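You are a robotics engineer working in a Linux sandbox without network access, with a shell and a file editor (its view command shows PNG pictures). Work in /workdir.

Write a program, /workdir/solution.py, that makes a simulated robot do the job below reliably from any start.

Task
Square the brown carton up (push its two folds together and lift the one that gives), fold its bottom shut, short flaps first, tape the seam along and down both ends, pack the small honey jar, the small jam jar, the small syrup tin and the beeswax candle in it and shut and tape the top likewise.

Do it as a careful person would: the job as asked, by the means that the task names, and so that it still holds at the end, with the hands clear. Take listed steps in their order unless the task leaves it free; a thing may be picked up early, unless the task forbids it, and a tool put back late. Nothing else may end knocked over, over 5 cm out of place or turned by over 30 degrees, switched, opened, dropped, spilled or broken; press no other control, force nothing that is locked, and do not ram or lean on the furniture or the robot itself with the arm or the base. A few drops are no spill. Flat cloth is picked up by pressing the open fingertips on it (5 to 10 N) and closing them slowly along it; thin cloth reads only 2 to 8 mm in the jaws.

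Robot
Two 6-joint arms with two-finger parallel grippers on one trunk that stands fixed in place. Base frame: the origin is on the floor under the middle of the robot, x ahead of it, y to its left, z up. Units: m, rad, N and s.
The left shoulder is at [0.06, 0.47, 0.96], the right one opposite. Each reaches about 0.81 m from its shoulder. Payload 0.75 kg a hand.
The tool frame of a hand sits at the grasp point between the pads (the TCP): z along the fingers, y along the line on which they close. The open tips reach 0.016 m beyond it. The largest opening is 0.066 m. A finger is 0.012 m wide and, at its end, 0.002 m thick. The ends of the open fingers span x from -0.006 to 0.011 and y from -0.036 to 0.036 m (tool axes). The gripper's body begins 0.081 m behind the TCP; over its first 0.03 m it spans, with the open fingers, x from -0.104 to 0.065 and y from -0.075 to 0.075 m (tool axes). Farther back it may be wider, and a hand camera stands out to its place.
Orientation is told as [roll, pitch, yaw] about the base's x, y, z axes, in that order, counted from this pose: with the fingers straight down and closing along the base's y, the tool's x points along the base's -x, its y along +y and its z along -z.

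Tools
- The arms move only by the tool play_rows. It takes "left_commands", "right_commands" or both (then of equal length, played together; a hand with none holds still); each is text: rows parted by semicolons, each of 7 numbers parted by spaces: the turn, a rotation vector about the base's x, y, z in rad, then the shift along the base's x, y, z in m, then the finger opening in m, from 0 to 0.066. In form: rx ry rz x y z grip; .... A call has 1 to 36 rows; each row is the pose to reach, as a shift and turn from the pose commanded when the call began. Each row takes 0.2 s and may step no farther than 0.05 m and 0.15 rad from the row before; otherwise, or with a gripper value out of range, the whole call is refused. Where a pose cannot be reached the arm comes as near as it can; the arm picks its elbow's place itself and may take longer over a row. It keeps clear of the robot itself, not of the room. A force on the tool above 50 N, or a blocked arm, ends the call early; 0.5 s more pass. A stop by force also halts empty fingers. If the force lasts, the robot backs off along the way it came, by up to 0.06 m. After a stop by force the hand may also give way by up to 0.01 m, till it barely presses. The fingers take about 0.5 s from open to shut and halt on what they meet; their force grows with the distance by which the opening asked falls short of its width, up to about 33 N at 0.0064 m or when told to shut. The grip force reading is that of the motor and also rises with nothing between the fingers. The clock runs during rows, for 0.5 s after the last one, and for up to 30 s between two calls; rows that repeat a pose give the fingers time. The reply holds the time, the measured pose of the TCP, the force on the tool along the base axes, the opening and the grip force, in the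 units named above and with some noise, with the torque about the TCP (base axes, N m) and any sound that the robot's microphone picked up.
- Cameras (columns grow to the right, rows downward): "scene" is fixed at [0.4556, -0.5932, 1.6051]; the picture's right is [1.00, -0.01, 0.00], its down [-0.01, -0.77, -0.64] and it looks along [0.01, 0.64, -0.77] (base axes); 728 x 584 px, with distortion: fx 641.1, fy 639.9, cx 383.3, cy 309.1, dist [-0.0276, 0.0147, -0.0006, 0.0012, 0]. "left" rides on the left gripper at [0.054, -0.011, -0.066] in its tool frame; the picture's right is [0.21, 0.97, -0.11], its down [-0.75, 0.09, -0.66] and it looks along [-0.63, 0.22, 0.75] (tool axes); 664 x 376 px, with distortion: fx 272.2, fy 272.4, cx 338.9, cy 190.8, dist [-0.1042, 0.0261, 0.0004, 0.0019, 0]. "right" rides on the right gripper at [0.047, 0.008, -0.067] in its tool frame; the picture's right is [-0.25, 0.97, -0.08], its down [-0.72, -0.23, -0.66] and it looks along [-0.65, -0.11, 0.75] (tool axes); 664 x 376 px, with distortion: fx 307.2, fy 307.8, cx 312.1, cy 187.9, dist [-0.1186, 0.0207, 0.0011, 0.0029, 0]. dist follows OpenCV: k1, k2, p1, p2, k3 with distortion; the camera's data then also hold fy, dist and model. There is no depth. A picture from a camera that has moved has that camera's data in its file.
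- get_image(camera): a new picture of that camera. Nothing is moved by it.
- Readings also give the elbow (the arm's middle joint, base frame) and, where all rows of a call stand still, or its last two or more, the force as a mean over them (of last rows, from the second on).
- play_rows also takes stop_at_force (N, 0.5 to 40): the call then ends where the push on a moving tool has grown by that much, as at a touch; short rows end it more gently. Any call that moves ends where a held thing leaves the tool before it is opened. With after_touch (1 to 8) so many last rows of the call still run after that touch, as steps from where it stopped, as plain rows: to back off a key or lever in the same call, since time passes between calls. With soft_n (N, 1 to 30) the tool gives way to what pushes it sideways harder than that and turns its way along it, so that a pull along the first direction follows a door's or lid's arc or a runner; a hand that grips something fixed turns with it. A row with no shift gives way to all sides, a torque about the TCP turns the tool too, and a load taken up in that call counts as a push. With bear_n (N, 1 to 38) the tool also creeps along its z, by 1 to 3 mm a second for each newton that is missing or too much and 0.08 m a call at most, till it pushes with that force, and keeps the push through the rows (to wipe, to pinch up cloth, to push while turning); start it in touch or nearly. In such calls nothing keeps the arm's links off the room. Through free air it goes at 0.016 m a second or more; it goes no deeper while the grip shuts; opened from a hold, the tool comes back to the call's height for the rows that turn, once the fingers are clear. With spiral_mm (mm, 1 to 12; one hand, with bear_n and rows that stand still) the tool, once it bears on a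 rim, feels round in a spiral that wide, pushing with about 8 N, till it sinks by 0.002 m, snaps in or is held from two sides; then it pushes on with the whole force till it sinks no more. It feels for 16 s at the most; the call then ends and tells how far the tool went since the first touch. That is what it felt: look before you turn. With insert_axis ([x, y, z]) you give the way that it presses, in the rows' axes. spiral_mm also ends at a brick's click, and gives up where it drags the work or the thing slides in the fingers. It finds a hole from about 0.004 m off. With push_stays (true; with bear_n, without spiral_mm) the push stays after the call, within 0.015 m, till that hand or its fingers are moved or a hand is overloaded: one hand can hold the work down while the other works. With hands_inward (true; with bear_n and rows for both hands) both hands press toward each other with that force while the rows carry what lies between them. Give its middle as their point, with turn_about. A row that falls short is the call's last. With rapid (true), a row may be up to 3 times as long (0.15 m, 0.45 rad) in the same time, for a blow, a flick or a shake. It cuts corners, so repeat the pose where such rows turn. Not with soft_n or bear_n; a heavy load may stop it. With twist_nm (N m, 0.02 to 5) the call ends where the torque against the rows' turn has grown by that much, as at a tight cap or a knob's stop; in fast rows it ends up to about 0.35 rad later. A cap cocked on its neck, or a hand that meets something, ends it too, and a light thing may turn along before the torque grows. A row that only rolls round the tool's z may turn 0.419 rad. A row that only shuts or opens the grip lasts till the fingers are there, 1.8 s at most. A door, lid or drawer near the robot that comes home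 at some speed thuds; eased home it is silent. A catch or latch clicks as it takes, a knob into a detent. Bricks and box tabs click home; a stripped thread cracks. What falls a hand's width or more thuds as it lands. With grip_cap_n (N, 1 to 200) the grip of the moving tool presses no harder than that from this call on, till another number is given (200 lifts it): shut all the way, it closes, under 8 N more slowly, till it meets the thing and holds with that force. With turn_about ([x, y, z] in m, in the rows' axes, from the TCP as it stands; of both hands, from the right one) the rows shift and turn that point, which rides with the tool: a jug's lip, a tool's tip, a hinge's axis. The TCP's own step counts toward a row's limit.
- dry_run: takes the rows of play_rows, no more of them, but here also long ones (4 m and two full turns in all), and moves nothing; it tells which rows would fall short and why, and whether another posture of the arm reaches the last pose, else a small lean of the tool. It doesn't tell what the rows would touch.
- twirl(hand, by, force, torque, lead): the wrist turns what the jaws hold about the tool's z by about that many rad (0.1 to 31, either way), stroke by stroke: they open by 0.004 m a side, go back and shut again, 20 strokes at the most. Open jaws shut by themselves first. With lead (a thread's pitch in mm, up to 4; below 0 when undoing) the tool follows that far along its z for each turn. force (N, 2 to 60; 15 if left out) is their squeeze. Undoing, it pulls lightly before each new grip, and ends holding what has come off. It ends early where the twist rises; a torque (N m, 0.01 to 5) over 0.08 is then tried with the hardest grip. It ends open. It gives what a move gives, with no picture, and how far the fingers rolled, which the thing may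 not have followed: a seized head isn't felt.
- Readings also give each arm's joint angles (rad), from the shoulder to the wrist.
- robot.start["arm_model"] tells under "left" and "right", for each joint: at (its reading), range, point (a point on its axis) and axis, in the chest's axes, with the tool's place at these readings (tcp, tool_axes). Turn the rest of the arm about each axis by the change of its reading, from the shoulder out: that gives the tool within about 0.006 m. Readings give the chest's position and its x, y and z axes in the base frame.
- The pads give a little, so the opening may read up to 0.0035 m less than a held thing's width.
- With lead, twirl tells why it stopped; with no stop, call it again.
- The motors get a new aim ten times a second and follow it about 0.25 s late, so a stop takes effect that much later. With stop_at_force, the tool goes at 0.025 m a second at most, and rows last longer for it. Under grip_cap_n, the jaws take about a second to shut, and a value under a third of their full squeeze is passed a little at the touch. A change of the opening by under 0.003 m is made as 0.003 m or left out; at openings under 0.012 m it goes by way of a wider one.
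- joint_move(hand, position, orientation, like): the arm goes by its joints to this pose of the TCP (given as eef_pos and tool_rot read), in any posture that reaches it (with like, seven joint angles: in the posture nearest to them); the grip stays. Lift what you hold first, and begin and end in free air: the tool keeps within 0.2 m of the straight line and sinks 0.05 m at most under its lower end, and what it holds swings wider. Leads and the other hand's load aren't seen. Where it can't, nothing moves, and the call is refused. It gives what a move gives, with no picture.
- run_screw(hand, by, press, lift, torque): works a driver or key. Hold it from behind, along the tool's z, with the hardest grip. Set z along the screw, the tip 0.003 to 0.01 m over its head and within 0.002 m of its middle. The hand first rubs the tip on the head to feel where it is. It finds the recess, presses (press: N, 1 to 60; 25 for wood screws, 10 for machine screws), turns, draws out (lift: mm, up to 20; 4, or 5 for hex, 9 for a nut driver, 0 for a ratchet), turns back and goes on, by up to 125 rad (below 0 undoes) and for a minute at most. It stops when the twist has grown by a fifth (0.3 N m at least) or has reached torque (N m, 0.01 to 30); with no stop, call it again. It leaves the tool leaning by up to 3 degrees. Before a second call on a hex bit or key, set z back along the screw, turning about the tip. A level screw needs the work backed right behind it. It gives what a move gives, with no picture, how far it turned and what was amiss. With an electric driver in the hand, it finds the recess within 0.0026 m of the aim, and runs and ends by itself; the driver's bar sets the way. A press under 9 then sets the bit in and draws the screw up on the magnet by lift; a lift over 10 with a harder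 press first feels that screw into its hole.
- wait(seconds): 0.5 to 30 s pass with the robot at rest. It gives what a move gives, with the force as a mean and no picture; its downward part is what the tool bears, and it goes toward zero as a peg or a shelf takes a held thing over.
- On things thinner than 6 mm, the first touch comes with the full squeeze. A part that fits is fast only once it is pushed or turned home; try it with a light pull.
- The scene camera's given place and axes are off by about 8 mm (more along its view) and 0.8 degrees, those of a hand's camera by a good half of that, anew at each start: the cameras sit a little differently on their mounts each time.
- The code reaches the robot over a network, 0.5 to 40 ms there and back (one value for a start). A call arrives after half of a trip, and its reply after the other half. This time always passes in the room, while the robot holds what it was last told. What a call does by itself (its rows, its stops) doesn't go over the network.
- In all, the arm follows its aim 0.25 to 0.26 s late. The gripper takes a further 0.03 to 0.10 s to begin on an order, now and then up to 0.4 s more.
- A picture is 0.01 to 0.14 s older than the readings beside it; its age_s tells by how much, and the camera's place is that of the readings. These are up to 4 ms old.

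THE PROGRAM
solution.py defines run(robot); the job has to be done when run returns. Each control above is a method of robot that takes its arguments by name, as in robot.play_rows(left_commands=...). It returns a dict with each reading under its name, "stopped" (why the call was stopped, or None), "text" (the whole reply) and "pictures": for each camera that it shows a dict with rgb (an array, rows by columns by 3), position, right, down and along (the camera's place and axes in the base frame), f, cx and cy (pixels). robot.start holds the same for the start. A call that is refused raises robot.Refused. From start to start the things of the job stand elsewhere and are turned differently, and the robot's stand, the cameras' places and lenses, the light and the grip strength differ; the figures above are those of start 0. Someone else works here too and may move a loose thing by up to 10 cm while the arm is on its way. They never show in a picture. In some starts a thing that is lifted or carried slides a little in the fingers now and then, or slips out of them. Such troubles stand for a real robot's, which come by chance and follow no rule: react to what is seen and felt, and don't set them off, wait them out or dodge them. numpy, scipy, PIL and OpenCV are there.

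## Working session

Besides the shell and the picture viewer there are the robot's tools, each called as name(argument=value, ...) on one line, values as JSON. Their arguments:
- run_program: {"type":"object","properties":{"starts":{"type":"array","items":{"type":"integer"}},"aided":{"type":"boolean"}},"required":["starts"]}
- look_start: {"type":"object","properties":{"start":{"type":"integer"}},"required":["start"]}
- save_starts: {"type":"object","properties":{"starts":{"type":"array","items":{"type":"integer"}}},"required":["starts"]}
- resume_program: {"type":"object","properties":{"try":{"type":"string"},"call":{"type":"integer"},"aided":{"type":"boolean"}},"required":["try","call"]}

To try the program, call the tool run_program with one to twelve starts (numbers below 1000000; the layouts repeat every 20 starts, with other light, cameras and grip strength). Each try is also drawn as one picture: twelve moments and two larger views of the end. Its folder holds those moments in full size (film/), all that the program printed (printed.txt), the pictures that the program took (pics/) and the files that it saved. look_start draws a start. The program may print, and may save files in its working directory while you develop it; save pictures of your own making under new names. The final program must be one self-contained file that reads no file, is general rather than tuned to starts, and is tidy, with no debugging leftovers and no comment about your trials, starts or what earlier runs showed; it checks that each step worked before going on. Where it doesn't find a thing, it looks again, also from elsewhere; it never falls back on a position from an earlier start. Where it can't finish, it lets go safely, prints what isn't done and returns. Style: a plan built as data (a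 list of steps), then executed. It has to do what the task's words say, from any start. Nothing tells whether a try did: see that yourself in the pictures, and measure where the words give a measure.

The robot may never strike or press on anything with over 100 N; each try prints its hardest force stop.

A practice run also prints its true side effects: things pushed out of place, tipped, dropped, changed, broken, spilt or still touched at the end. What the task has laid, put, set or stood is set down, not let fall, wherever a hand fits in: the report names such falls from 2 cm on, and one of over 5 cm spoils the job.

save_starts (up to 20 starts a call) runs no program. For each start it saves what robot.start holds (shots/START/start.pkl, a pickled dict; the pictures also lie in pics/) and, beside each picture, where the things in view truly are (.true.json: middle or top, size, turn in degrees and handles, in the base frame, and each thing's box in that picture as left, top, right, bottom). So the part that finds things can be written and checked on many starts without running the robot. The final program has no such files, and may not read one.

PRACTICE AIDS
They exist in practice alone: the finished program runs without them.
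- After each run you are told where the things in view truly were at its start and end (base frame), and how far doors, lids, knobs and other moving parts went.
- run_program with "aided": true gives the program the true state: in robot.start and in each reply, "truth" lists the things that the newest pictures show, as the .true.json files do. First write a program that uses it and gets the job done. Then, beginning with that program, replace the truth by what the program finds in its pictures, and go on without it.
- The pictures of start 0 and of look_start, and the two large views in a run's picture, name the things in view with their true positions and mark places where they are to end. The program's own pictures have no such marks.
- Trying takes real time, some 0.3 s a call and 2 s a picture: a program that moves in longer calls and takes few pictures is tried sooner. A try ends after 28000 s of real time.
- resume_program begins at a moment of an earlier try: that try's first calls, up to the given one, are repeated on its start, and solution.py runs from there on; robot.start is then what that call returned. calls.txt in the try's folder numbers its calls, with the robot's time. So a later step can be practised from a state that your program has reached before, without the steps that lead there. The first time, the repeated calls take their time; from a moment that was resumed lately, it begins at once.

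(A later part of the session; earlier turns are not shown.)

run_program(starts=[990,991,992,993,994,995,996,997,998,999])

```text
start 990: the program ran to its end; ended at 984 s after 468 calls; force stops 0; side effects: none; picture: runs/159_start990/film.png
truly, at the start (base frame, m): small honey jar middle [0.551, -0.329, 0.773], turned -87.0 degrees; brown carton inside top [0.389, 0.01, 0.827], turned -101.0 degrees; small jam jar middle [0.328, 0.307, 0.77], turned -108.0 degrees; small syrup tin middle [0.553, 0.254, 0.774], turned 112.0 degrees; beeswax candle middle [0.384, -0.319, 0.768], turned -48.0 degrees; brown carton left bottom flap middle [0.351, 0.053, 0.747], turned to 0.0 degrees (shut 90.0, open 0.0); brown carton front bottom flap middle [0.34, 0.02, 0.741], turned to 0.0 degrees (shut 90.0, open 0.0); brown carton back bottom flap middle [0.307, -0.147, 0.75], turned to 0.0 degrees (shut 90.0, open 0.0); brown carton left wall middle [0.439, 0.036, 0.747], turned to 2.0 degrees (shut 90.0, open 0.0); brown carton back wall middle [0.399, -0.165, 0.75], turned to 178.0 degrees (shut 90.0, open 0.0); brown carton right bottom flap middle [0.303, -0.182, 0.744], turned to -0.0 degrees (shut 90.0, open 0.0); brown carton back top flap middle [0.491, -0.184, 0.75], turned to 0.0 degrees (shut 90.0, open 0.0); brown carton left top flap middle [0.527, 0.018, 0.747], turned to 0.0 degrees (shut 90.0, open 0.0); brown carton right top flap middle [0.48, -0.218, 0.744], turned to -0.0 degrees (shut 90.0, open 0.0); brown carton front top flap middle [0.524, -0.017, 0.741], turned to 0.0 degrees (shut 90.0, open 0.0)
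truly, at the end (base frame, m): brown carton middle [0.448, -0.01, 0.791], turned -49.0 degrees; red tape gun middle [0.406, -0.479, 0.768], turned -16.0 degrees; brown carton back top flap middle [0.35, -0.096, 0.842], turned to 90.2 degrees (shut 90.0, open 0.0); brown carton back wall middle [0.318, -0.124, 0.791], turned to 90.2 degrees (shut 90.0, open 0.0); brown carton right top flap middle [0.435, -0.126, 0.838], turned to 90.0 degrees (shut 90.0, open 0.0); brown carton right wall middle [0.463, -0.159, 0.791], turned to 89.8 degrees (shut 90.0, open 0.0)
truly, parts that move: brown carton left bottom flap turns from 90 (shut) to 0 (open) degrees: 0 at the start, 0 to 148.6 on the way, 89.7 at the end; brown carton front bottom flap turns from 90 (shut) to 0 (open) degrees: 0 at the start, -0.2 to 90.3 on the way, 90 at the end; brown carton back bottom flap turns from 90 (shut) to 0 (open) degrees: 0 at the start, -0.9 to 90.3 on the way, 90 at the end; brown carton left wall turns from 90 (shut) to 0 (open) degrees: 2 at the start, 2 to 104.1 on the way, 89.8 at the end; brown carton back wall turns from 90 (shut) to 0 (open) degrees: 178 at the start, 75.9 to 178 on the way, 90.2 at the end; brown carton right bottom flap turns from 90 (shut) to 0 (open) degrees: -0 at the start, -0 to 100.3 on the way, 89.7 at the end; brown carton back top flap turns from 90 (shut) to 0 (open) degrees: 0 at the start, -9.8 to 90.3 on the way, 90.2 at the end; brown carton left top flap turns from 90 (shut) to 0 (open) degrees: 0 at the start, 0 to 149.6 on the way, 90 at the end
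The job is done.

start 991: the program ran to its end; ended at 997 s after 483 calls; force stops 0; side effects: none; picture: runs/159_start991/film.png
truly, at the start (base frame, m): brown carton middle [0.381, -0.037, 0.746], turned -85.0 degrees; small honey jar middle [0.366, -0.356, 0.779], turned -151.0 degrees; brown carton inside top [0.337, -0.04, 0.833], turned -85.0 degrees; small jam jar middle [0.637, -0.384, 0.776], turned 58.0 degrees; small syrup tin middle [0.475, 0.291, 0.78], turned 8.0 degrees; beeswax candle middle [0.436, 0.157, 0.773], turned 2.0 degrees; brown carton left wall middle [0.378, -0.002, 0.753], turned to 2.0 degrees (shut 90.0, open 0.0); brown carton left bottom flap middle [0.289, -0.009, 0.753], turned to 0.0 degrees (shut 90.0, open 0.0); brown carton front bottom flap middle [0.288, -0.044, 0.746], turned to 0.0 degrees (shut 90.0, open 0.0); brown carton left top flap middle [0.468, 0.005, 0.753], turned to 0.0 degrees (shut 90.0, open 0.0); brown carton front top flap middle [0.475, -0.029, 0.746], turned to 0.0 degrees (shut 90.0, open 0.0); brown carton back wall middle [0.395, -0.206, 0.756], turned to 178.0 degrees (shut 90.0, open 0.0); brown carton back bottom flap middle [0.301, -0.214, 0.756], turned to 0.0 degrees (shut 90.0, open 0.0); brown carton back top flap middle [0.488, -0.199, 0.756], turned to 0.0 degrees (shut 90.0, open 0.0); red tape gun middle [0.387, -0.531, 0.774], turned -10.0 degrees; carton leaflet middle [0.73, -0.112, 0.877], turned -106.0 degrees
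truly, at the end (base frame, m): brown carton middle [0.426, -0.015, 0.797], turned -51.0 degrees; red tape gun middle [0.386, -0.541, 0.774], turned -20.0 degrees; brown carton right top flap middle [0.409, -0.132, 0.844], turned to 90.0 degrees (shut 90.0, open 0.0); brown carton back top flap middle [0.326, -0.099, 0.847], turned to 90.2 degrees (shut 90.0, open 0.0); brown carton back wall middle [0.293, -0.126, 0.797], turned to 90.9 degrees (shut 90.0, open 0.0); brown carton right wall middle [0.436, -0.165, 0.797], turned to 89.1 degrees (shut 90.0, open 0.0)
truly, parts that move: brown carton left wall turns from 90 (shut) to 0 (open) degrees: 2 at the start, 2 to 98.2 on the way, 89.1 at the end; brown carton left bottom flap turns from 90 (shut) to 0 (open) degrees: 0 at the start, 0 to 148.3 on the way, 89.7 at the end; brown carton front bottom flap turns from 90 (shut) to 0 (open) degrees: 0 at the start, -1.5 to 90.3 on the way, 90 at the end; brown carton left top flap turns from 90 (shut) to 0 (open) degrees: 0 at the start, 0 to 148.8 on the way, 90 at the end; brown carton front top flap turns from 90 (shut) to 0 (open) degrees: 0 at the start, -7.6 to 90.3 on the way, 90.3 at the end; brown carton back wall turns from 90 (shut) to 0 (open) degrees: 178 at the start, 81.8 to 178 on the way, 90.9 at the end; brown carton back bottom flap turns from 90 (shut) to 0 (open) degrees: 0 at the start, -1.6 to 90.3 on the way, 90 at the end; brown carton back top flap turns from 90 (shut) to 0 (open) degrees: 0 at the start, -11.8 to 90.3 on the way, 90.2 at the end
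The job is done.

start 992: the program ran to its end; ended at 1105 s after 540 calls; force stops 0; side effects: none; picture: runs/159_start992/film.png
truly, at the start (base frame, m): brown carton middle [0.47, -0.013, 0.735], turned -87.0 degrees; small honey jar middle [0.598, 0.182, 0.767], turned -10.0 degrees; brown carton inside top [0.426, -0.016, 0.822], turned -87.0 degrees; small jam jar middle [0.678, -0.378, 0.764], turned 4.0 degrees; small syrup tin middle [0.472, -0.345, 0.769], turned -77.0 degrees; beeswax candle middle [0.684, 0.157, 0.763], turned -61.0 degrees; brown carton left bottom flap middle [0.378, 0.016, 0.742], turned to 0.0 degrees (shut 90.0, open 0.0); brown carton back bottom flap middle [0.387, -0.189, 0.745], turned to 0.0 degrees (shut 90.0, open 0.0); brown carton right bottom flap middle [0.393, -0.223, 0.738], turned to -0.0 degrees (shut 90.0, open 0.0); brown carton front bottom flap middle [0.377, -0.019, 0.735], turned to 0.0 degrees (shut 90.0, open 0.0); brown carton left wall middle [0.468, 0.022, 0.742], turned to 2.0 degrees (shut 90.0, open 0.0); brown carton back wall middle [0.48, -0.183, 0.745], turned to 178.0 degrees (shut 90.0, open 0.0); brown carton right wall middle [0.483, -0.218, 0.738], turned to 2.0 degrees (shut 90.0, open 0.0); brown carton left top flap middle [0.558, 0.027, 0.742], turned to 0.0 degrees (shut 90.0, open 0.0); brown carton back top flap middle [0.574, -0.177, 0.745], turned to 0.0 degrees (shut 90.0, open 0.0); brown carton front top flap middle [0.564, -0.008, 0.735], turned to 0.0 degrees (shut 90.0, open 0.0)
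truly, at the end (base frame, m): brown carton middle [0.511, -0.006, 0.786], turned -48.0 degrees; brown carton back wall middle [0.385, -0.125, 0.786], turned to 91.4 degrees (shut 90.0, open 0.0); brown carton back top flap middle [0.417, -0.096, 0.836], turned to 90.2 degrees (shut 90.0, open 0.0); red tape gun middle [0.597, -0.525, 0.762], turned 52.0 degrees; brown carton right top flap middle [0.5, -0.125, 0.832], turned to 90.0 degrees (shut 90.0, open 0.0)
truly, parts that move: brown carton left bottom flap turns from 90 (shut) to 0 (open) degrees: 0 at the start, 0 to 144.2 on the way, 89.7 at the end; brown carton back bottom flap turns from 90 (shut) to 0 (open) degrees: 0 at the start, -1.8 to 90.3 on the way, 90 at the end; brown carton right bottom flap turns from 90 (shut) to 0 (open) degrees: -0 at the start, -0 to 99.1 on the way, 89.7 at the end; brown carton front bottom flap turns from 90 (shut) to 0 (open) degrees: 0 at the start, -0.1 to 90.3 on the way, 90 at the end; brown carton left wall turns from 90 (shut) to 0 (open) degrees: 2 at the start, 2 to 95.6 on the way, 88.6 at the end; brown carton back wall turns from 90 (shut) to 0 (open) degrees: 178 at the start, 84.4 to 178 on the way, 91.4 at the end; brown carton right wall turns from 90 (shut) to 0 (open) degrees: 2 at the start, 2 to 95.6 on the way, 88.6 at the end; brown carton left top flap turns from 90 (shut) to 0 (open) degrees: 0 at the start, 0 to 148.2 on the way, 90 at the end
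Could not pack the jam jar: the move was stopped in row 5 (right hand): the arm was blocked; the commanded pose is now the measured one
The job is done.

start 993: the program ran to its end; ended at 695 s after 362 calls; force stops 0; side effects: small syrup tin was let fall 3 cm into its place; picture: runs/159_start993/film.png
truly, at the start (base frame, m): brown carton middle [0.444, 0.042, 0.735], turned -107.0 degrees; small honey jar middle [0.374, -0.336, 0.767], turned 171.0 degrees; brown carton inside top [0.402, 0.055, 0.821], turned -107.0 degrees; small jam jar middle [0.673, -0.358, 0.764], turned -95.0 degrees; small syrup tin middle [0.667, 0.221, 0.768], turned -142.0 degrees; beeswax candle middle [0.449, 0.247, 0.763], turned 96.0 degrees; brown carton back bottom flap middle [0.305, -0.094, 0.745], turned to 0.0 degrees (shut 90.0, open 0.0); brown carton back wall middle [0.395, -0.121, 0.745], turned to 178.0 degrees (shut 90.0, open 0.0); brown carton left bottom flap middle [0.368, 0.101, 0.742], turned to 0.0 degrees (shut 90.0, open 0.0); brown carton front bottom flap middle [0.355, 0.069, 0.735], turned to 0.0 degrees (shut 90.0, open 0.0); brown carton left wall middle [0.455, 0.075, 0.742], turned to 2.0 degrees (shut 90.0, open 0.0); brown carton back top flap middle [0.485, -0.148, 0.745], turned to 0.0 degrees (shut 90.0, open 0.0); brown carton left top flap middle [0.541, 0.049, 0.742], turned to 0.0 degrees (shut 90.0, open 0.0); brown carton front top flap middle [0.534, 0.014, 0.735], turned to 0.0 degrees (shut 90.0, open 0.0)
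truly, at the end (base frame, m): brown carton middle [0.5, -0.058, 0.785], turned -92.0 degrees; small honey jar middle [0.458, -0.136, 0.774], turned 37.0 degrees; brown carton inside top [0.414, -0.055, 0.741], turned -92.0 degrees; small jam jar middle [0.378, -0.113, 0.771], turned 98.0 degrees; small syrup tin middle [0.68, 0.201, 0.768], turned -125.0 degrees; beeswax candle middle [0.488, 0.375, 0.763], turned 96.0 degrees; brown carton right top flap middle [0.409, -0.18, 0.875], turned to -0.0 degrees (shut 90.0, open 0.0); red tape gun middle [0.493, -0.505, 0.762], turned -42.0 degrees; brown carton right wall middle [0.409, -0.18, 0.785], turned to 87.8 degrees (shut 90.0, open 0.0); brown carton back top flap middle [0.318, -0.058, 0.878], turned to -11.0 degrees (shut 90.0, open 0.0); brown carton left top flap middle [0.418, 0.063, 0.875], turned to 0.0 degrees (shut 90.0, open 0.0); brown carton right bottom flap middle [0.409, -0.137, 0.739], turned to 89.9 degrees (shut 90.0, open 0.0)
truly, parts that move: brown carton back bottom flap turns from 90 (shut) to 0 (open) degrees: 0 at the start, -1.4 to 90.3 on the way, 90.2 at the end; brown carton back wall turns from 90 (shut) to 0 (open) degrees: 178 at the start, 84 to 178 on the way, 92.2 at the end; brown carton left bottom flap turns from 90 (shut) to 0 (open) degrees: 0 at the start, 0 to 148.1 on the way, 89.9 at the end; brown carton front bottom flap turns from 90 (shut) to 0 (open) degrees: 0 at the start, -0.4 to 90.3 on the way, 90.2 at the end; brown carton left wall turns from 90 (shut) to 0 (open) degrees: 2 at the start, 2 to 96 on the way, 87.8 at the end; brown carton back top flap turns from 90 (shut) to 0 (open) degrees: 0 at the start, -11 to 2.7 on the way, -11 at the end; brown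 carton left top flap turns from 90 (shut) to 0 (open) degrees: 0 at the start, 0 to 0 on the way, 0 at the end; brown carton front top flap turns from 90 (shut) to 0 (open) degrees: 0 at the start, -10.7 to 1.1 on the way, -10.7 at the end
Could not pack the syrup tin: the move was stopped in row 5 (left hand): the held thing left the tool; the commanded pose is now the measured one
Could not take the hands clear: the syrup tin is not to be seen
Could not pack the syrup tin: there is no room to set the syrup tin aside
Could not pack the syrup tin: there is no room to set the syrup tin aside
Could not pack the syrup tin: there is no room to set the syrup tin aside
Could not pack the syrup tin: there is no room to set the syrup tin aside
Not done: pack the syrup tin; pack the candle; fold the top's first short flap; fold the top's other flaps; tape the top; take the hands clear

start 994: the program ran to its end; ended at 941 s after 481 calls; force stops 0; side effects: none; picture: runs/159_start994/film.png
truly, at the start (base frame, m): brown carton middle [0.427, 0.095, 0.736], turned -103.0 degrees; small honey jar middle [0.278, 0.257, 0.768], turned 31.0 degrees; brown carton inside top [0.383, 0.105, 0.823], turned -103.0 degrees; small jam jar middle [0.535, -0.313, 0.765], turned -167.0 degrees; small syrup tin middle [0.387, 0.31, 0.77], turned -9.0 degrees; beeswax candle middle [0.296, -0.29, 0.763], turned 106.0 degrees; brown carton left bottom flap middle [0.347, 0.15, 0.743], turned to 0.0 degrees (shut 90.0, open 0.0); brown carton left wall middle [0.435, 0.129, 0.743], turned to 2.0 degrees (shut 90.0, open 0.0); brown carton front bottom flap middle [0.335, 0.117, 0.736], turned to 0.0 degrees (shut 90.0, open 0.0); brown carton back bottom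 flap middle [0.297, -0.049, 0.746], turned to 0.0 degrees (shut 90.0, open 0.0); brown carton back wall middle [0.388, -0.07, 0.746], turned to 178.0 degrees (shut 90.0, open 0.0); brown carton left top flap middle [0.522, 0.109, 0.743], turned to 0.0 degrees (shut 90.0, open 0.0); brown carton front top flap middle [0.518, 0.074, 0.736], turned to 0.0 degrees (shut 90.0, open 0.0); brown carton back top flap middle [0.479, -0.092, 0.746], turned to 0.0 degrees (shut 90.0, open 0.0); carton leaflet middle [0.717, 0.044, 0.867], turned -87.0 degrees
truly, at the end (base frame, m): brown carton middle [0.476, -0.007, 0.786], turned -44.0 degrees; small jam jar middle [0.438, -0.131, 0.772], turned 59.0 degrees; brown carton back top flap middle [0.379, -0.112, 0.867], turned to 45.4 degrees (shut 90.0, open 0.0); brown carton back wall middle [0.358, -0.134, 0.786], turned to 91.5 degrees (shut 90.0, open 0.0); red tape gun middle [0.621, -0.433, 0.821], turned 97.0 degrees; brown carton right top flap middle [0.472, -0.126, 0.835], turned to 88.3 degrees (shut 90.0, open 0.0); brown carton right wall middle [0.504, -0.156, 0.786], turned to 88.5 degrees (shut 90.0, open 0.0)
truly, parts that move: brown carton left bottom flap turns from 90 (shut) to 0 (open) degrees: 0 at the start, 0 to 133.9 on the way, 89.7 at the end; brown carton left wall turns from 90 (shut) to 0 (open) degrees: 2 at the start, 2 to 96 on the way, 88.5 at the end; brown carton front bottom flap turns from 90 (shut) to 0 (open) degrees: 0 at the start, -1.3 to 90.3 on the way, 90 at the end; brown carton back bottom flap turns from 90 (shut) to 0 (open) degrees: 0 at the start, -1.8 to 90.3 on the way, 90 at the end; brown carton back wall turns from 90 (shut) to 0 (open) degrees: 178 at the start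, 84 to 178 on the way, 91.5 at the end; brown carton left top flap turns from 90 (shut) to 0 (open) degrees: 0 at the start, 0 to 148.5 on the way, 88.6 at the end; brown carton front top flap turns from 90 (shut) to 0 (open) degrees: 0 at the start, -13.1 to 90.3 on the way, 53.2 at the end; brown carton back top flap turns from 90 (shut) to 0 (open) degrees: 0 at the start, -11.3 to 90.3 on the way, 45.4 at the end
Could not tape the top: the move was stopped in row 7 (right hand): the held thing left the tool; the commanded pose is now the measured one
Could not tape the top: the right hand cannot get at the tape gun
Could not tape the top: the right hand cannot get at the tape gun
Could not tape the top: the right hand cannot get at the tape gun
Could not tape the top: the right hand cannot get at the tape gun
Not done: tape the top; take the hands clear

start 995: the program ran to its end; ended at 1217 s after 595 calls; force stops 0; side effects: none; picture: runs/159_start995/film.png
truly, at the start (base frame, m): brown carton middle [0.446, -0.018, 0.733], turned -98.0 degrees; small honey jar middle [0.365, -0.369, 0.765], turned -106.0 degrees; brown carton inside top [0.402, -0.012, 0.82], turned -98.0 degrees; small jam jar middle [0.65, 0.203, 0.762], turned -90.0 degrees; small syrup tin middle [0.668, -0.295, 0.767], turned -20.0 degrees; beeswax candle middle [0.512, 0.196, 0.761], turned -111.0 degrees; brown carton back wall middle [0.421, -0.186, 0.743], turned to 178.0 degrees (shut 90.0, open 0.0); brown carton back bottom flap middle [0.328, -0.173, 0.743], turned to 0.0 degrees (shut 90.0, open 0.0); brown carton back top flap middle [0.514, -0.2, 0.743], turned to 0.0 degrees (shut 90.0, open 0.0); brown carton front bottom flap middle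 [0.353, -0.005, 0.733], turned to 0.0 degrees (shut 90.0, open 0.0); brown carton left bottom flap middle [0.362, 0.03, 0.74], turned to 0.0 degrees (shut 90.0, open 0.0); brown carton left wall middle [0.451, 0.016, 0.74], turned to 2.0 degrees (shut 90.0, open 0.0); brown carton front top flap middle [0.539, -0.032, 0.733], turned to 0.0 degrees (shut 90.0, open 0.0); brown carton left top flap middle [0.54, 0.003, 0.74], turned to 0.0 degrees (shut 90.0, open 0.0)
truly, at the end (base frame, m): brown carton middle [0.467, -0.008, 0.784], turned -48.0 degrees; brown carton back top flap middle [0.375, -0.101, 0.834], turned to 90.2 degrees (shut 90.0, open 0.0); brown carton back wall middle [0.343, -0.13, 0.784], turned to 92.3 degrees (shut 90.0, open 0.0); brown carton right top flap middle [0.456, -0.128, 0.83], turned to 90.0 degrees (shut 90.0, open 0.0); brown carton right wall middle [0.486, -0.16, 0.784], turned to 87.7 degrees (shut 90.0, open 0.0); red tape gun middle [0.585, -0.523, 0.76], turned -40.0 degrees
truly, parts that move: brown carton back wall turns from 90 (shut) to 0 (open) degrees: 178 at the start, 83 to 178 on the way, 92.3 at the end; brown carton back bottom flap turns from 90 (shut) to 0 (open) degrees: 0 at the start, -0.9 to 90.3 on the way, 90 at the end; brown carton back top flap turns from 90 (shut) to 0 (open) degrees: 0 at the start, -10.4 to 90.3 on the way, 90.2 at the end; brown carton front bottom flap turns from 90 (shut) to 0 (open) degrees: 0 at the start, -1.5 to 90.3 on the way, 90 at the end; brown carton left bottom flap turns from 90 (shut) to 0 (open) degrees: 0 at the start, 0 to 137.2 on the way, 89.7 at the end; brown carton left wall turns from 90 (shut) to 0 (open) degrees: 2 at the start, 2 to 97 on the way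, 87.7 at the end; brown carton front top flap turns from 90 (shut) to 0 (open) degrees: 0 at the start, -10.3 to 90.3 on the way, 90.3 at the end; brown carton left top flap turns from 90 (shut) to 0 (open) degrees: 0 at the start, 0 to 147.7 on the way, 90 at the end
Could not tape the bottom: the tape has gaps
The job is done.

start 996: the program ran to its end; ended at 1025 s after 496 calls; force stops 0; side effects: none; picture: runs/159_start996/film.png
truly, at the start (base frame, m): brown carton middle [0.416, 0.063, 0.733], turned -83.0 degrees; small honey jar middle [0.71, -0.224, 0.766], turned 157.0 degrees; brown carton inside top [0.371, 0.058, 0.82], turned -83.0 degrees; small jam jar middle [0.439, -0.287, 0.763], turned 106.0 degrees; small syrup tin middle [0.354, 0.277, 0.767], turned 40.0 degrees; beeswax candle middle [0.552, 0.247, 0.76], turned -174.0 degrees; brown carton back bottom flap middle [0.344, -0.117, 0.743], turned to 0.0 degrees (shut 90.0, open 0.0); brown carton right bottom flap middle [0.352, -0.151, 0.736], turned to -0.0 degrees (shut 90.0, open 0.0); brown carton left bottom flap middle [0.322, 0.087, 0.74], turned to 0.0 degrees (shut 90.0, open 0.0); brown carton back wall middle [0.437, -0.105, 0.743], turned to 178.0 degrees (shut 90.0, open 0.0); brown carton left wall middle [0.411, 0.098, 0.74], turned to 2.0 degrees (shut 90.0, open 0.0); brown carton front bottom flap middle [0.322, 0.051, 0.733], turned to 0.0 degrees (shut 90.0, open 0.0); brown carton right wall middle [0.441, -0.14, 0.736], turned to 2.0 degrees (shut 90.0, open 0.0); brown carton left top flap middle [0.5, 0.109, 0.74], turned to 0.0 degrees (shut 90.0, open 0.0); brown carton back top flap middle [0.53, -0.094, 0.743], turned to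 0.0 degrees (shut 90.0, open 0.0); brown carton front top flap middle [0.509, 0.075, 0.733], turned to 0.0 degrees (shut 90.0, open 0.0)
truly, at the end (base frame, m): brown carton middle [0.469, -0.01, 0.784], turned -47.0 degrees; red tape gun middle [0.546, -0.407, 0.761], turned -8.0 degrees; brown carton back wall middle [0.347, -0.133, 0.784], turned to 92.3 degrees (shut 90.0, open 0.0); brown carton back top flap middle [0.379, -0.104, 0.835], turned to 90.2 degrees (shut 90.0, open 0.0); brown carton right top flap middle [0.461, -0.13, 0.831], turned to 90.0 degrees (shut 90.0, open 0.0); brown carton right wall middle [0.492, -0.16, 0.784], turned to 87.7 degrees (shut 90.0, open 0.0)
truly, parts that move: brown carton back bottom flap turns from 90 (shut) to 0 (open) degrees: 0 at the start, -1.7 to 90.3 on the way, 90 at the end; brown carton right bottom flap turns from 90 (shut) to 0 (open) degrees: -0 at the start, -0 to 97.5 on the way, 89.7 at the end; brown carton left bottom flap turns from 90 (shut) to 0 (open) degrees: 0 at the start, 0 to 125.5 on the way, 89.7 at the end; brown carton back wall turns from 90 (shut) to 0 (open) degrees: 178 at the start, 85.1 to 178 on the way, 92.3 at the end; brown carton left wall turns from 90 (shut) to 0 (open) degrees: 2 at the start, 2 to 94.9 on the way, 87.7 at the end; brown carton front bottom flap turns from 90 (shut) to 0 (open) degrees: 0 at the start, -1.4 to 90.3 on the way, 90 at the end; brown carton right wall turns from 90 (shut) to 0 (open) degrees: 2 at the start, 2 to 94.9 on the way, 87.7 at the end; brown carton left top flap turns from 90 (shut) to 0 (open) degrees: 0 at the start, 0 to 148.6 on the way, 90 at the end
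The job is done.

start 997: the program ran to its end; ended at 1014 s after 483 calls; force stops 0; side effects: none; picture: runs/159_start997/film.png
truly, at the start (base frame, m): brown carton middle [0.462, -0.03, 0.736], turned -112.0 degrees; small honey jar middle [0.543, 0.199, 0.768], turned -14.0 degrees; brown carton inside top [0.42, -0.013, 0.823], turned -112.0 degrees; small jam jar middle [0.362, -0.368, 0.765], turned 153.0 degrees; small syrup tin middle [0.6, -0.336, 0.77], turned 118.0 degrees; beeswax candle middle [0.634, 0.213, 0.762], turned -167.0 degrees; brown carton back wall middle [0.398, -0.188, 0.746], turned to 178.0 degrees (shut 90.0, open 0.0); brown carton back bottom flap middle [0.311, -0.152, 0.746], turned to 0.0 degrees (shut 90.0, open 0.0); brown carton left bottom flap middle [0.392, 0.036, 0.743], turned to 0.0 degrees (shut 90.0, open 0.0); brown carton front bottom flap middle [0.375, 0.005, 0.736], turned to 0.0 degrees (shut 90.0, open 0.0); brown carton back top flap middle [0.485, -0.223, 0.746], turned to 0.0 degrees (shut 90.0, open 0.0); brown carton left wall middle [0.475, 0.002, 0.743], turned to 2.0 degrees (shut 90.0, open 0.0); brown carton front top flap middle [0.549, -0.066, 0.736], turned to 0.0 degrees (shut 90.0, open 0.0); brown carton left top flap middle [0.558, -0.032, 0.743], turned to 0.0 degrees (shut 90.0, open 0.0); carton leaflet middle [0.777, -0.219, 0.867], turned -93.0 degrees
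truly, at the end (base frame, m): brown carton middle [0.46, -0.015, 0.786], turned -48.0 degrees; brown carton back wall middle [0.334, -0.135, 0.786], turned to 91.8 degrees (shut 90.0, open 0.0); brown carton back top flap middle [0.366, -0.106, 0.837], turned to 90.2 degrees (shut 90.0, open 0.0); red tape gun middle [0.535, -0.534, 0.763], turned -24.0 degrees; brown carton right top flap middle [0.449, -0.135, 0.833], turned to 90.0 degrees (shut 90.0, open 0.0); brown carton right wall middle [0.478, -0.166, 0.786], turned to 88.2 degrees (shut 90.0, open 0.0)
truly, parts that move: brown carton back wall turns from 90 (shut) to 0 (open) degrees: 178 at the start, 83.3 to 178 on the way, 91.8 at the end; brown carton back bottom flap turns from 90 (shut) to 0 (open) degrees: 0 at the start, -1.5 to 90.3 on the way, 90 at the end; brown carton left bottom flap turns from 90 (shut) to 0 (open) degrees: 0 at the start, 0 to 138.3 on the way, 89.7 at the end; brown carton front bottom flap turns from 90 (shut) to 0 (open) degrees: 0 at the start, -0.2 to 90.3 on the way, 90 at the end; brown carton back top flap turns from 90 (shut) to 0 (open) degrees: 0 at the start, -10.8 to 90.3 on the way, 90.2 at the end; brown carton left wall turns from 90 (shut) to 0 (open) degrees: 2 at the start, 2 to 96.7 on the way, 88.2 at the end; brown carton front top flap turns from 90 (shut) to 0 (open) degrees: 0 at the start, -11.2 to 90.3 on the way, 90.3 at the end; brown carton left top flap turns from 90 (shut) to 0 (open) degrees: 0 at the start, 0 to 149.1 on the way, 90 at the end
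The job is done.

start 998: the program ran to its end; ended at 1023 s after 486 calls; force stops 0; side effects: none; picture: runs/159_start998/film.png
truly, at the start (base frame, m): brown carton middle [0.432, 0.033, 0.738], turned -85.0 degrees; small honey jar middle [0.64, 0.285, 0.771], turned -42.0 degrees; brown carton inside top [0.388, 0.029, 0.825], turned -85.0 degrees; small jam jar middle [0.405, -0.379, 0.768], turned -94.0 degrees; small syrup tin middle [0.581, -0.296, 0.772], turned 60.0 degrees; beeswax candle middle [0.412, 0.337, 0.765], turned 126.0 degrees; brown carton back bottom flap middle [0.354, -0.145, 0.748], turned to 0.0 degrees (shut 90.0, open 0.0); brown carton back wall middle [0.448, -0.136, 0.748], turned to 178.0 degrees (shut 90.0, open 0.0); brown carton front bottom flap middle [0.339, 0.024, 0.738], turned to 0.0 degrees (shut 90.0, open 0.0); brown carton left bottom flap middle [0.339, 0.06, 0.745], turned to 0.0 degrees (shut 90.0, open 0.0); brown carton back top flap middle [0.541, -0.128, 0.748], turned to 0.0 degrees (shut 90.0, open 0.0); brown carton left wall middle [0.429, 0.068, 0.745], turned to 2.0 degrees (shut 90.0, open 0.0); brown carton left top flap middle [0.519, 0.076, 0.745], turned to 0.0 degrees (shut 90.0, open 0.0); brown carton front top flap middle [0.526, 0.041, 0.738], turned to 0.0 degrees (shut 90.0, open 0.0)
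truly, at the end (base frame, m): brown carton middle [0.477, -0.006, 0.789], turned -51.0 degrees; red tape gun middle [0.571, -0.475, 0.766], turned 48.0 degrees; brown carton back wall middle [0.344, -0.117, 0.789], turned to 91.4 degrees (shut 90.0, open 0.0); brown carton back top flap middle [0.377, -0.09, 0.84], turned to 90.2 degrees (shut 90.0, open 0.0); brown carton right top flap middle [0.459, -0.123, 0.836], turned to 90.0 degrees (shut 90.0, open 0.0); brown carton right wall middle [0.486, -0.157, 0.789], turned to 88.6 degrees (shut 90.0, open 0.0)
truly, parts that move: brown carton back bottom flap turns from 90 (shut) to 0 (open) degrees: 0 at the start, -1.4 to 90.3 on the way, 90 at the end; brown carton back wall turns from 90 (shut) to 0 (open) degrees: 178 at the start, 84.1 to 178 on the way, 91.4 at the end; brown carton front bottom flap turns from 90 (shut) to 0 (open) degrees: 0 at the start, -0.2 to 90.3 on the way, 90 at the end; brown carton left bottom flap turns from 90 (shut) to 0 (open) degrees: 0 at the start, 0 to 145 on the way, 89.7 at the end; brown carton back top flap turns from 90 (shut) to 0 (open) degrees: 0 at the start, -11.7 to 90.3 on the way, 90.2 at the end; brown carton left wall turns from 90 (shut) to 0 (open) degrees: 2 at the start, 2 to 95.9 on the way, 88.6 at the end; brown carton left top flap turns from 90 (shut) to 0 (open) degrees: 0 at the start, 0 to 148 on the way, 90 at the end; brown carton front top flap turns from 90 (shut) to 0 (open) degrees: 0 at the start, -8.7 to 90.3 on the way, 90.3 at the end
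The job is done.

start 999: the program ran to its end; ended at 1022 s after 490 calls; force stops 0; side effects: none; picture: runs/159_start999/film.png
truly, at the start (base frame, m): brown carton middle [0.483, 0.007, 0.74], turned -115.0 degrees; small honey jar middle [0.467, 0.236, 0.772], turned -171.0 degrees; brown carton inside top [0.442, 0.026, 0.827], turned -115.0 degrees; small jam jar middle [0.536, 0.163, 0.769], turned -10.0 degrees; small syrup tin middle [0.555, -0.388, 0.774], turned 31.0 degrees; beeswax candle middle [0.41, -0.324, 0.768], turned -176.0 degrees; brown carton left bottom flap middle [0.416, 0.077, 0.747], turned to 0.0 degrees (shut 90.0, open 0.0); brown carton front bottom flap middle [0.398, 0.047, 0.74], turned to 0.0 degrees (shut 90.0, open 0.0); brown carton back bottom flap middle [0.326, -0.107, 0.75], turned to 0.0 degrees (shut 90.0, open 0.0); brown carton back wall middle [0.411, -0.147, 0.75], turned to 178.0 degrees (shut 90.0, open 0.0); brown carton left wall middle [0.498, 0.039, 0.747], turned to 2.0 degrees (shut 90.0, open 0.0); brown carton back top flap middle [0.496, -0.187, 0.75], turned to 0.0 degrees (shut 90.0, open 0.0); brown carton left top flap middle [0.579, 0.001, 0.747], turned to 0.0 degrees (shut 90.0, open 0.0); brown carton front top flap middle [0.568, -0.033, 0.74], turned to 0.0 degrees (shut 90.0, open 0.0)
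truly, at the end (base frame, m): brown carton middle [0.449, -0.012, 0.791], turned -46.0 degrees; red tape gun middle [0.452, -0.514, 0.767], turned 38.0 degrees; brown carton back top flap middle [0.358, -0.105, 0.841], turned to 90.2 degrees (shut 90.0, open 0.0); brown carton back wall middle [0.327, -0.135, 0.791], turned to 91.5 degrees (shut 90.0, open 0.0); brown carton right top flap middle [0.442, -0.131, 0.837], turned to 90.0 degrees (shut 90.0, open 0.0); brown carton right wall middle [0.472, -0.161, 0.791], turned to 88.5 degrees (shut 90.0, open 0.0)
truly, parts that move: brown carton left bottom flap turns from 90 (shut) to 0 (open) degrees: 0 at the start, 0 to 129.5 on the way, 89.7 at the end; brown carton front bottom flap turns from 90 (shut) to 0 (open) degrees: 0 at the start, -1.5 to 90.3 on the way, 90 at the end; brown carton back bottom flap turns from 90 (shut) to 0 (open) degrees: 0 at the start, -2 to 90.3 on the way, 90 at the end; brown carton back wall turns from 90 (shut) to 0 (open) degrees: 178 at the start, 84.1 to 178 on the way, 91.5 at the end; brown carton left wall turns from 90 (shut) to 0 (open) degrees: 2 at the start, 2 to 95.9 on the way, 88.5 at the end; brown carton back top flap turns from 90 (shut) to 0 (open) degrees: 0 at the start, -11.2 to 90.3 on the way, 90.2 at the end; brown carton left top flap turns from 90 (shut) to 0 (open) degrees: 0 at the start, 0 to 148.9 on the way, 90 at the end; brown carton front top flap turns from 90 (shut) to 0 (open) degrees: 0 at the start, -12.4 to 90.3 on the way, 90.3 at the end
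The job is done.
```

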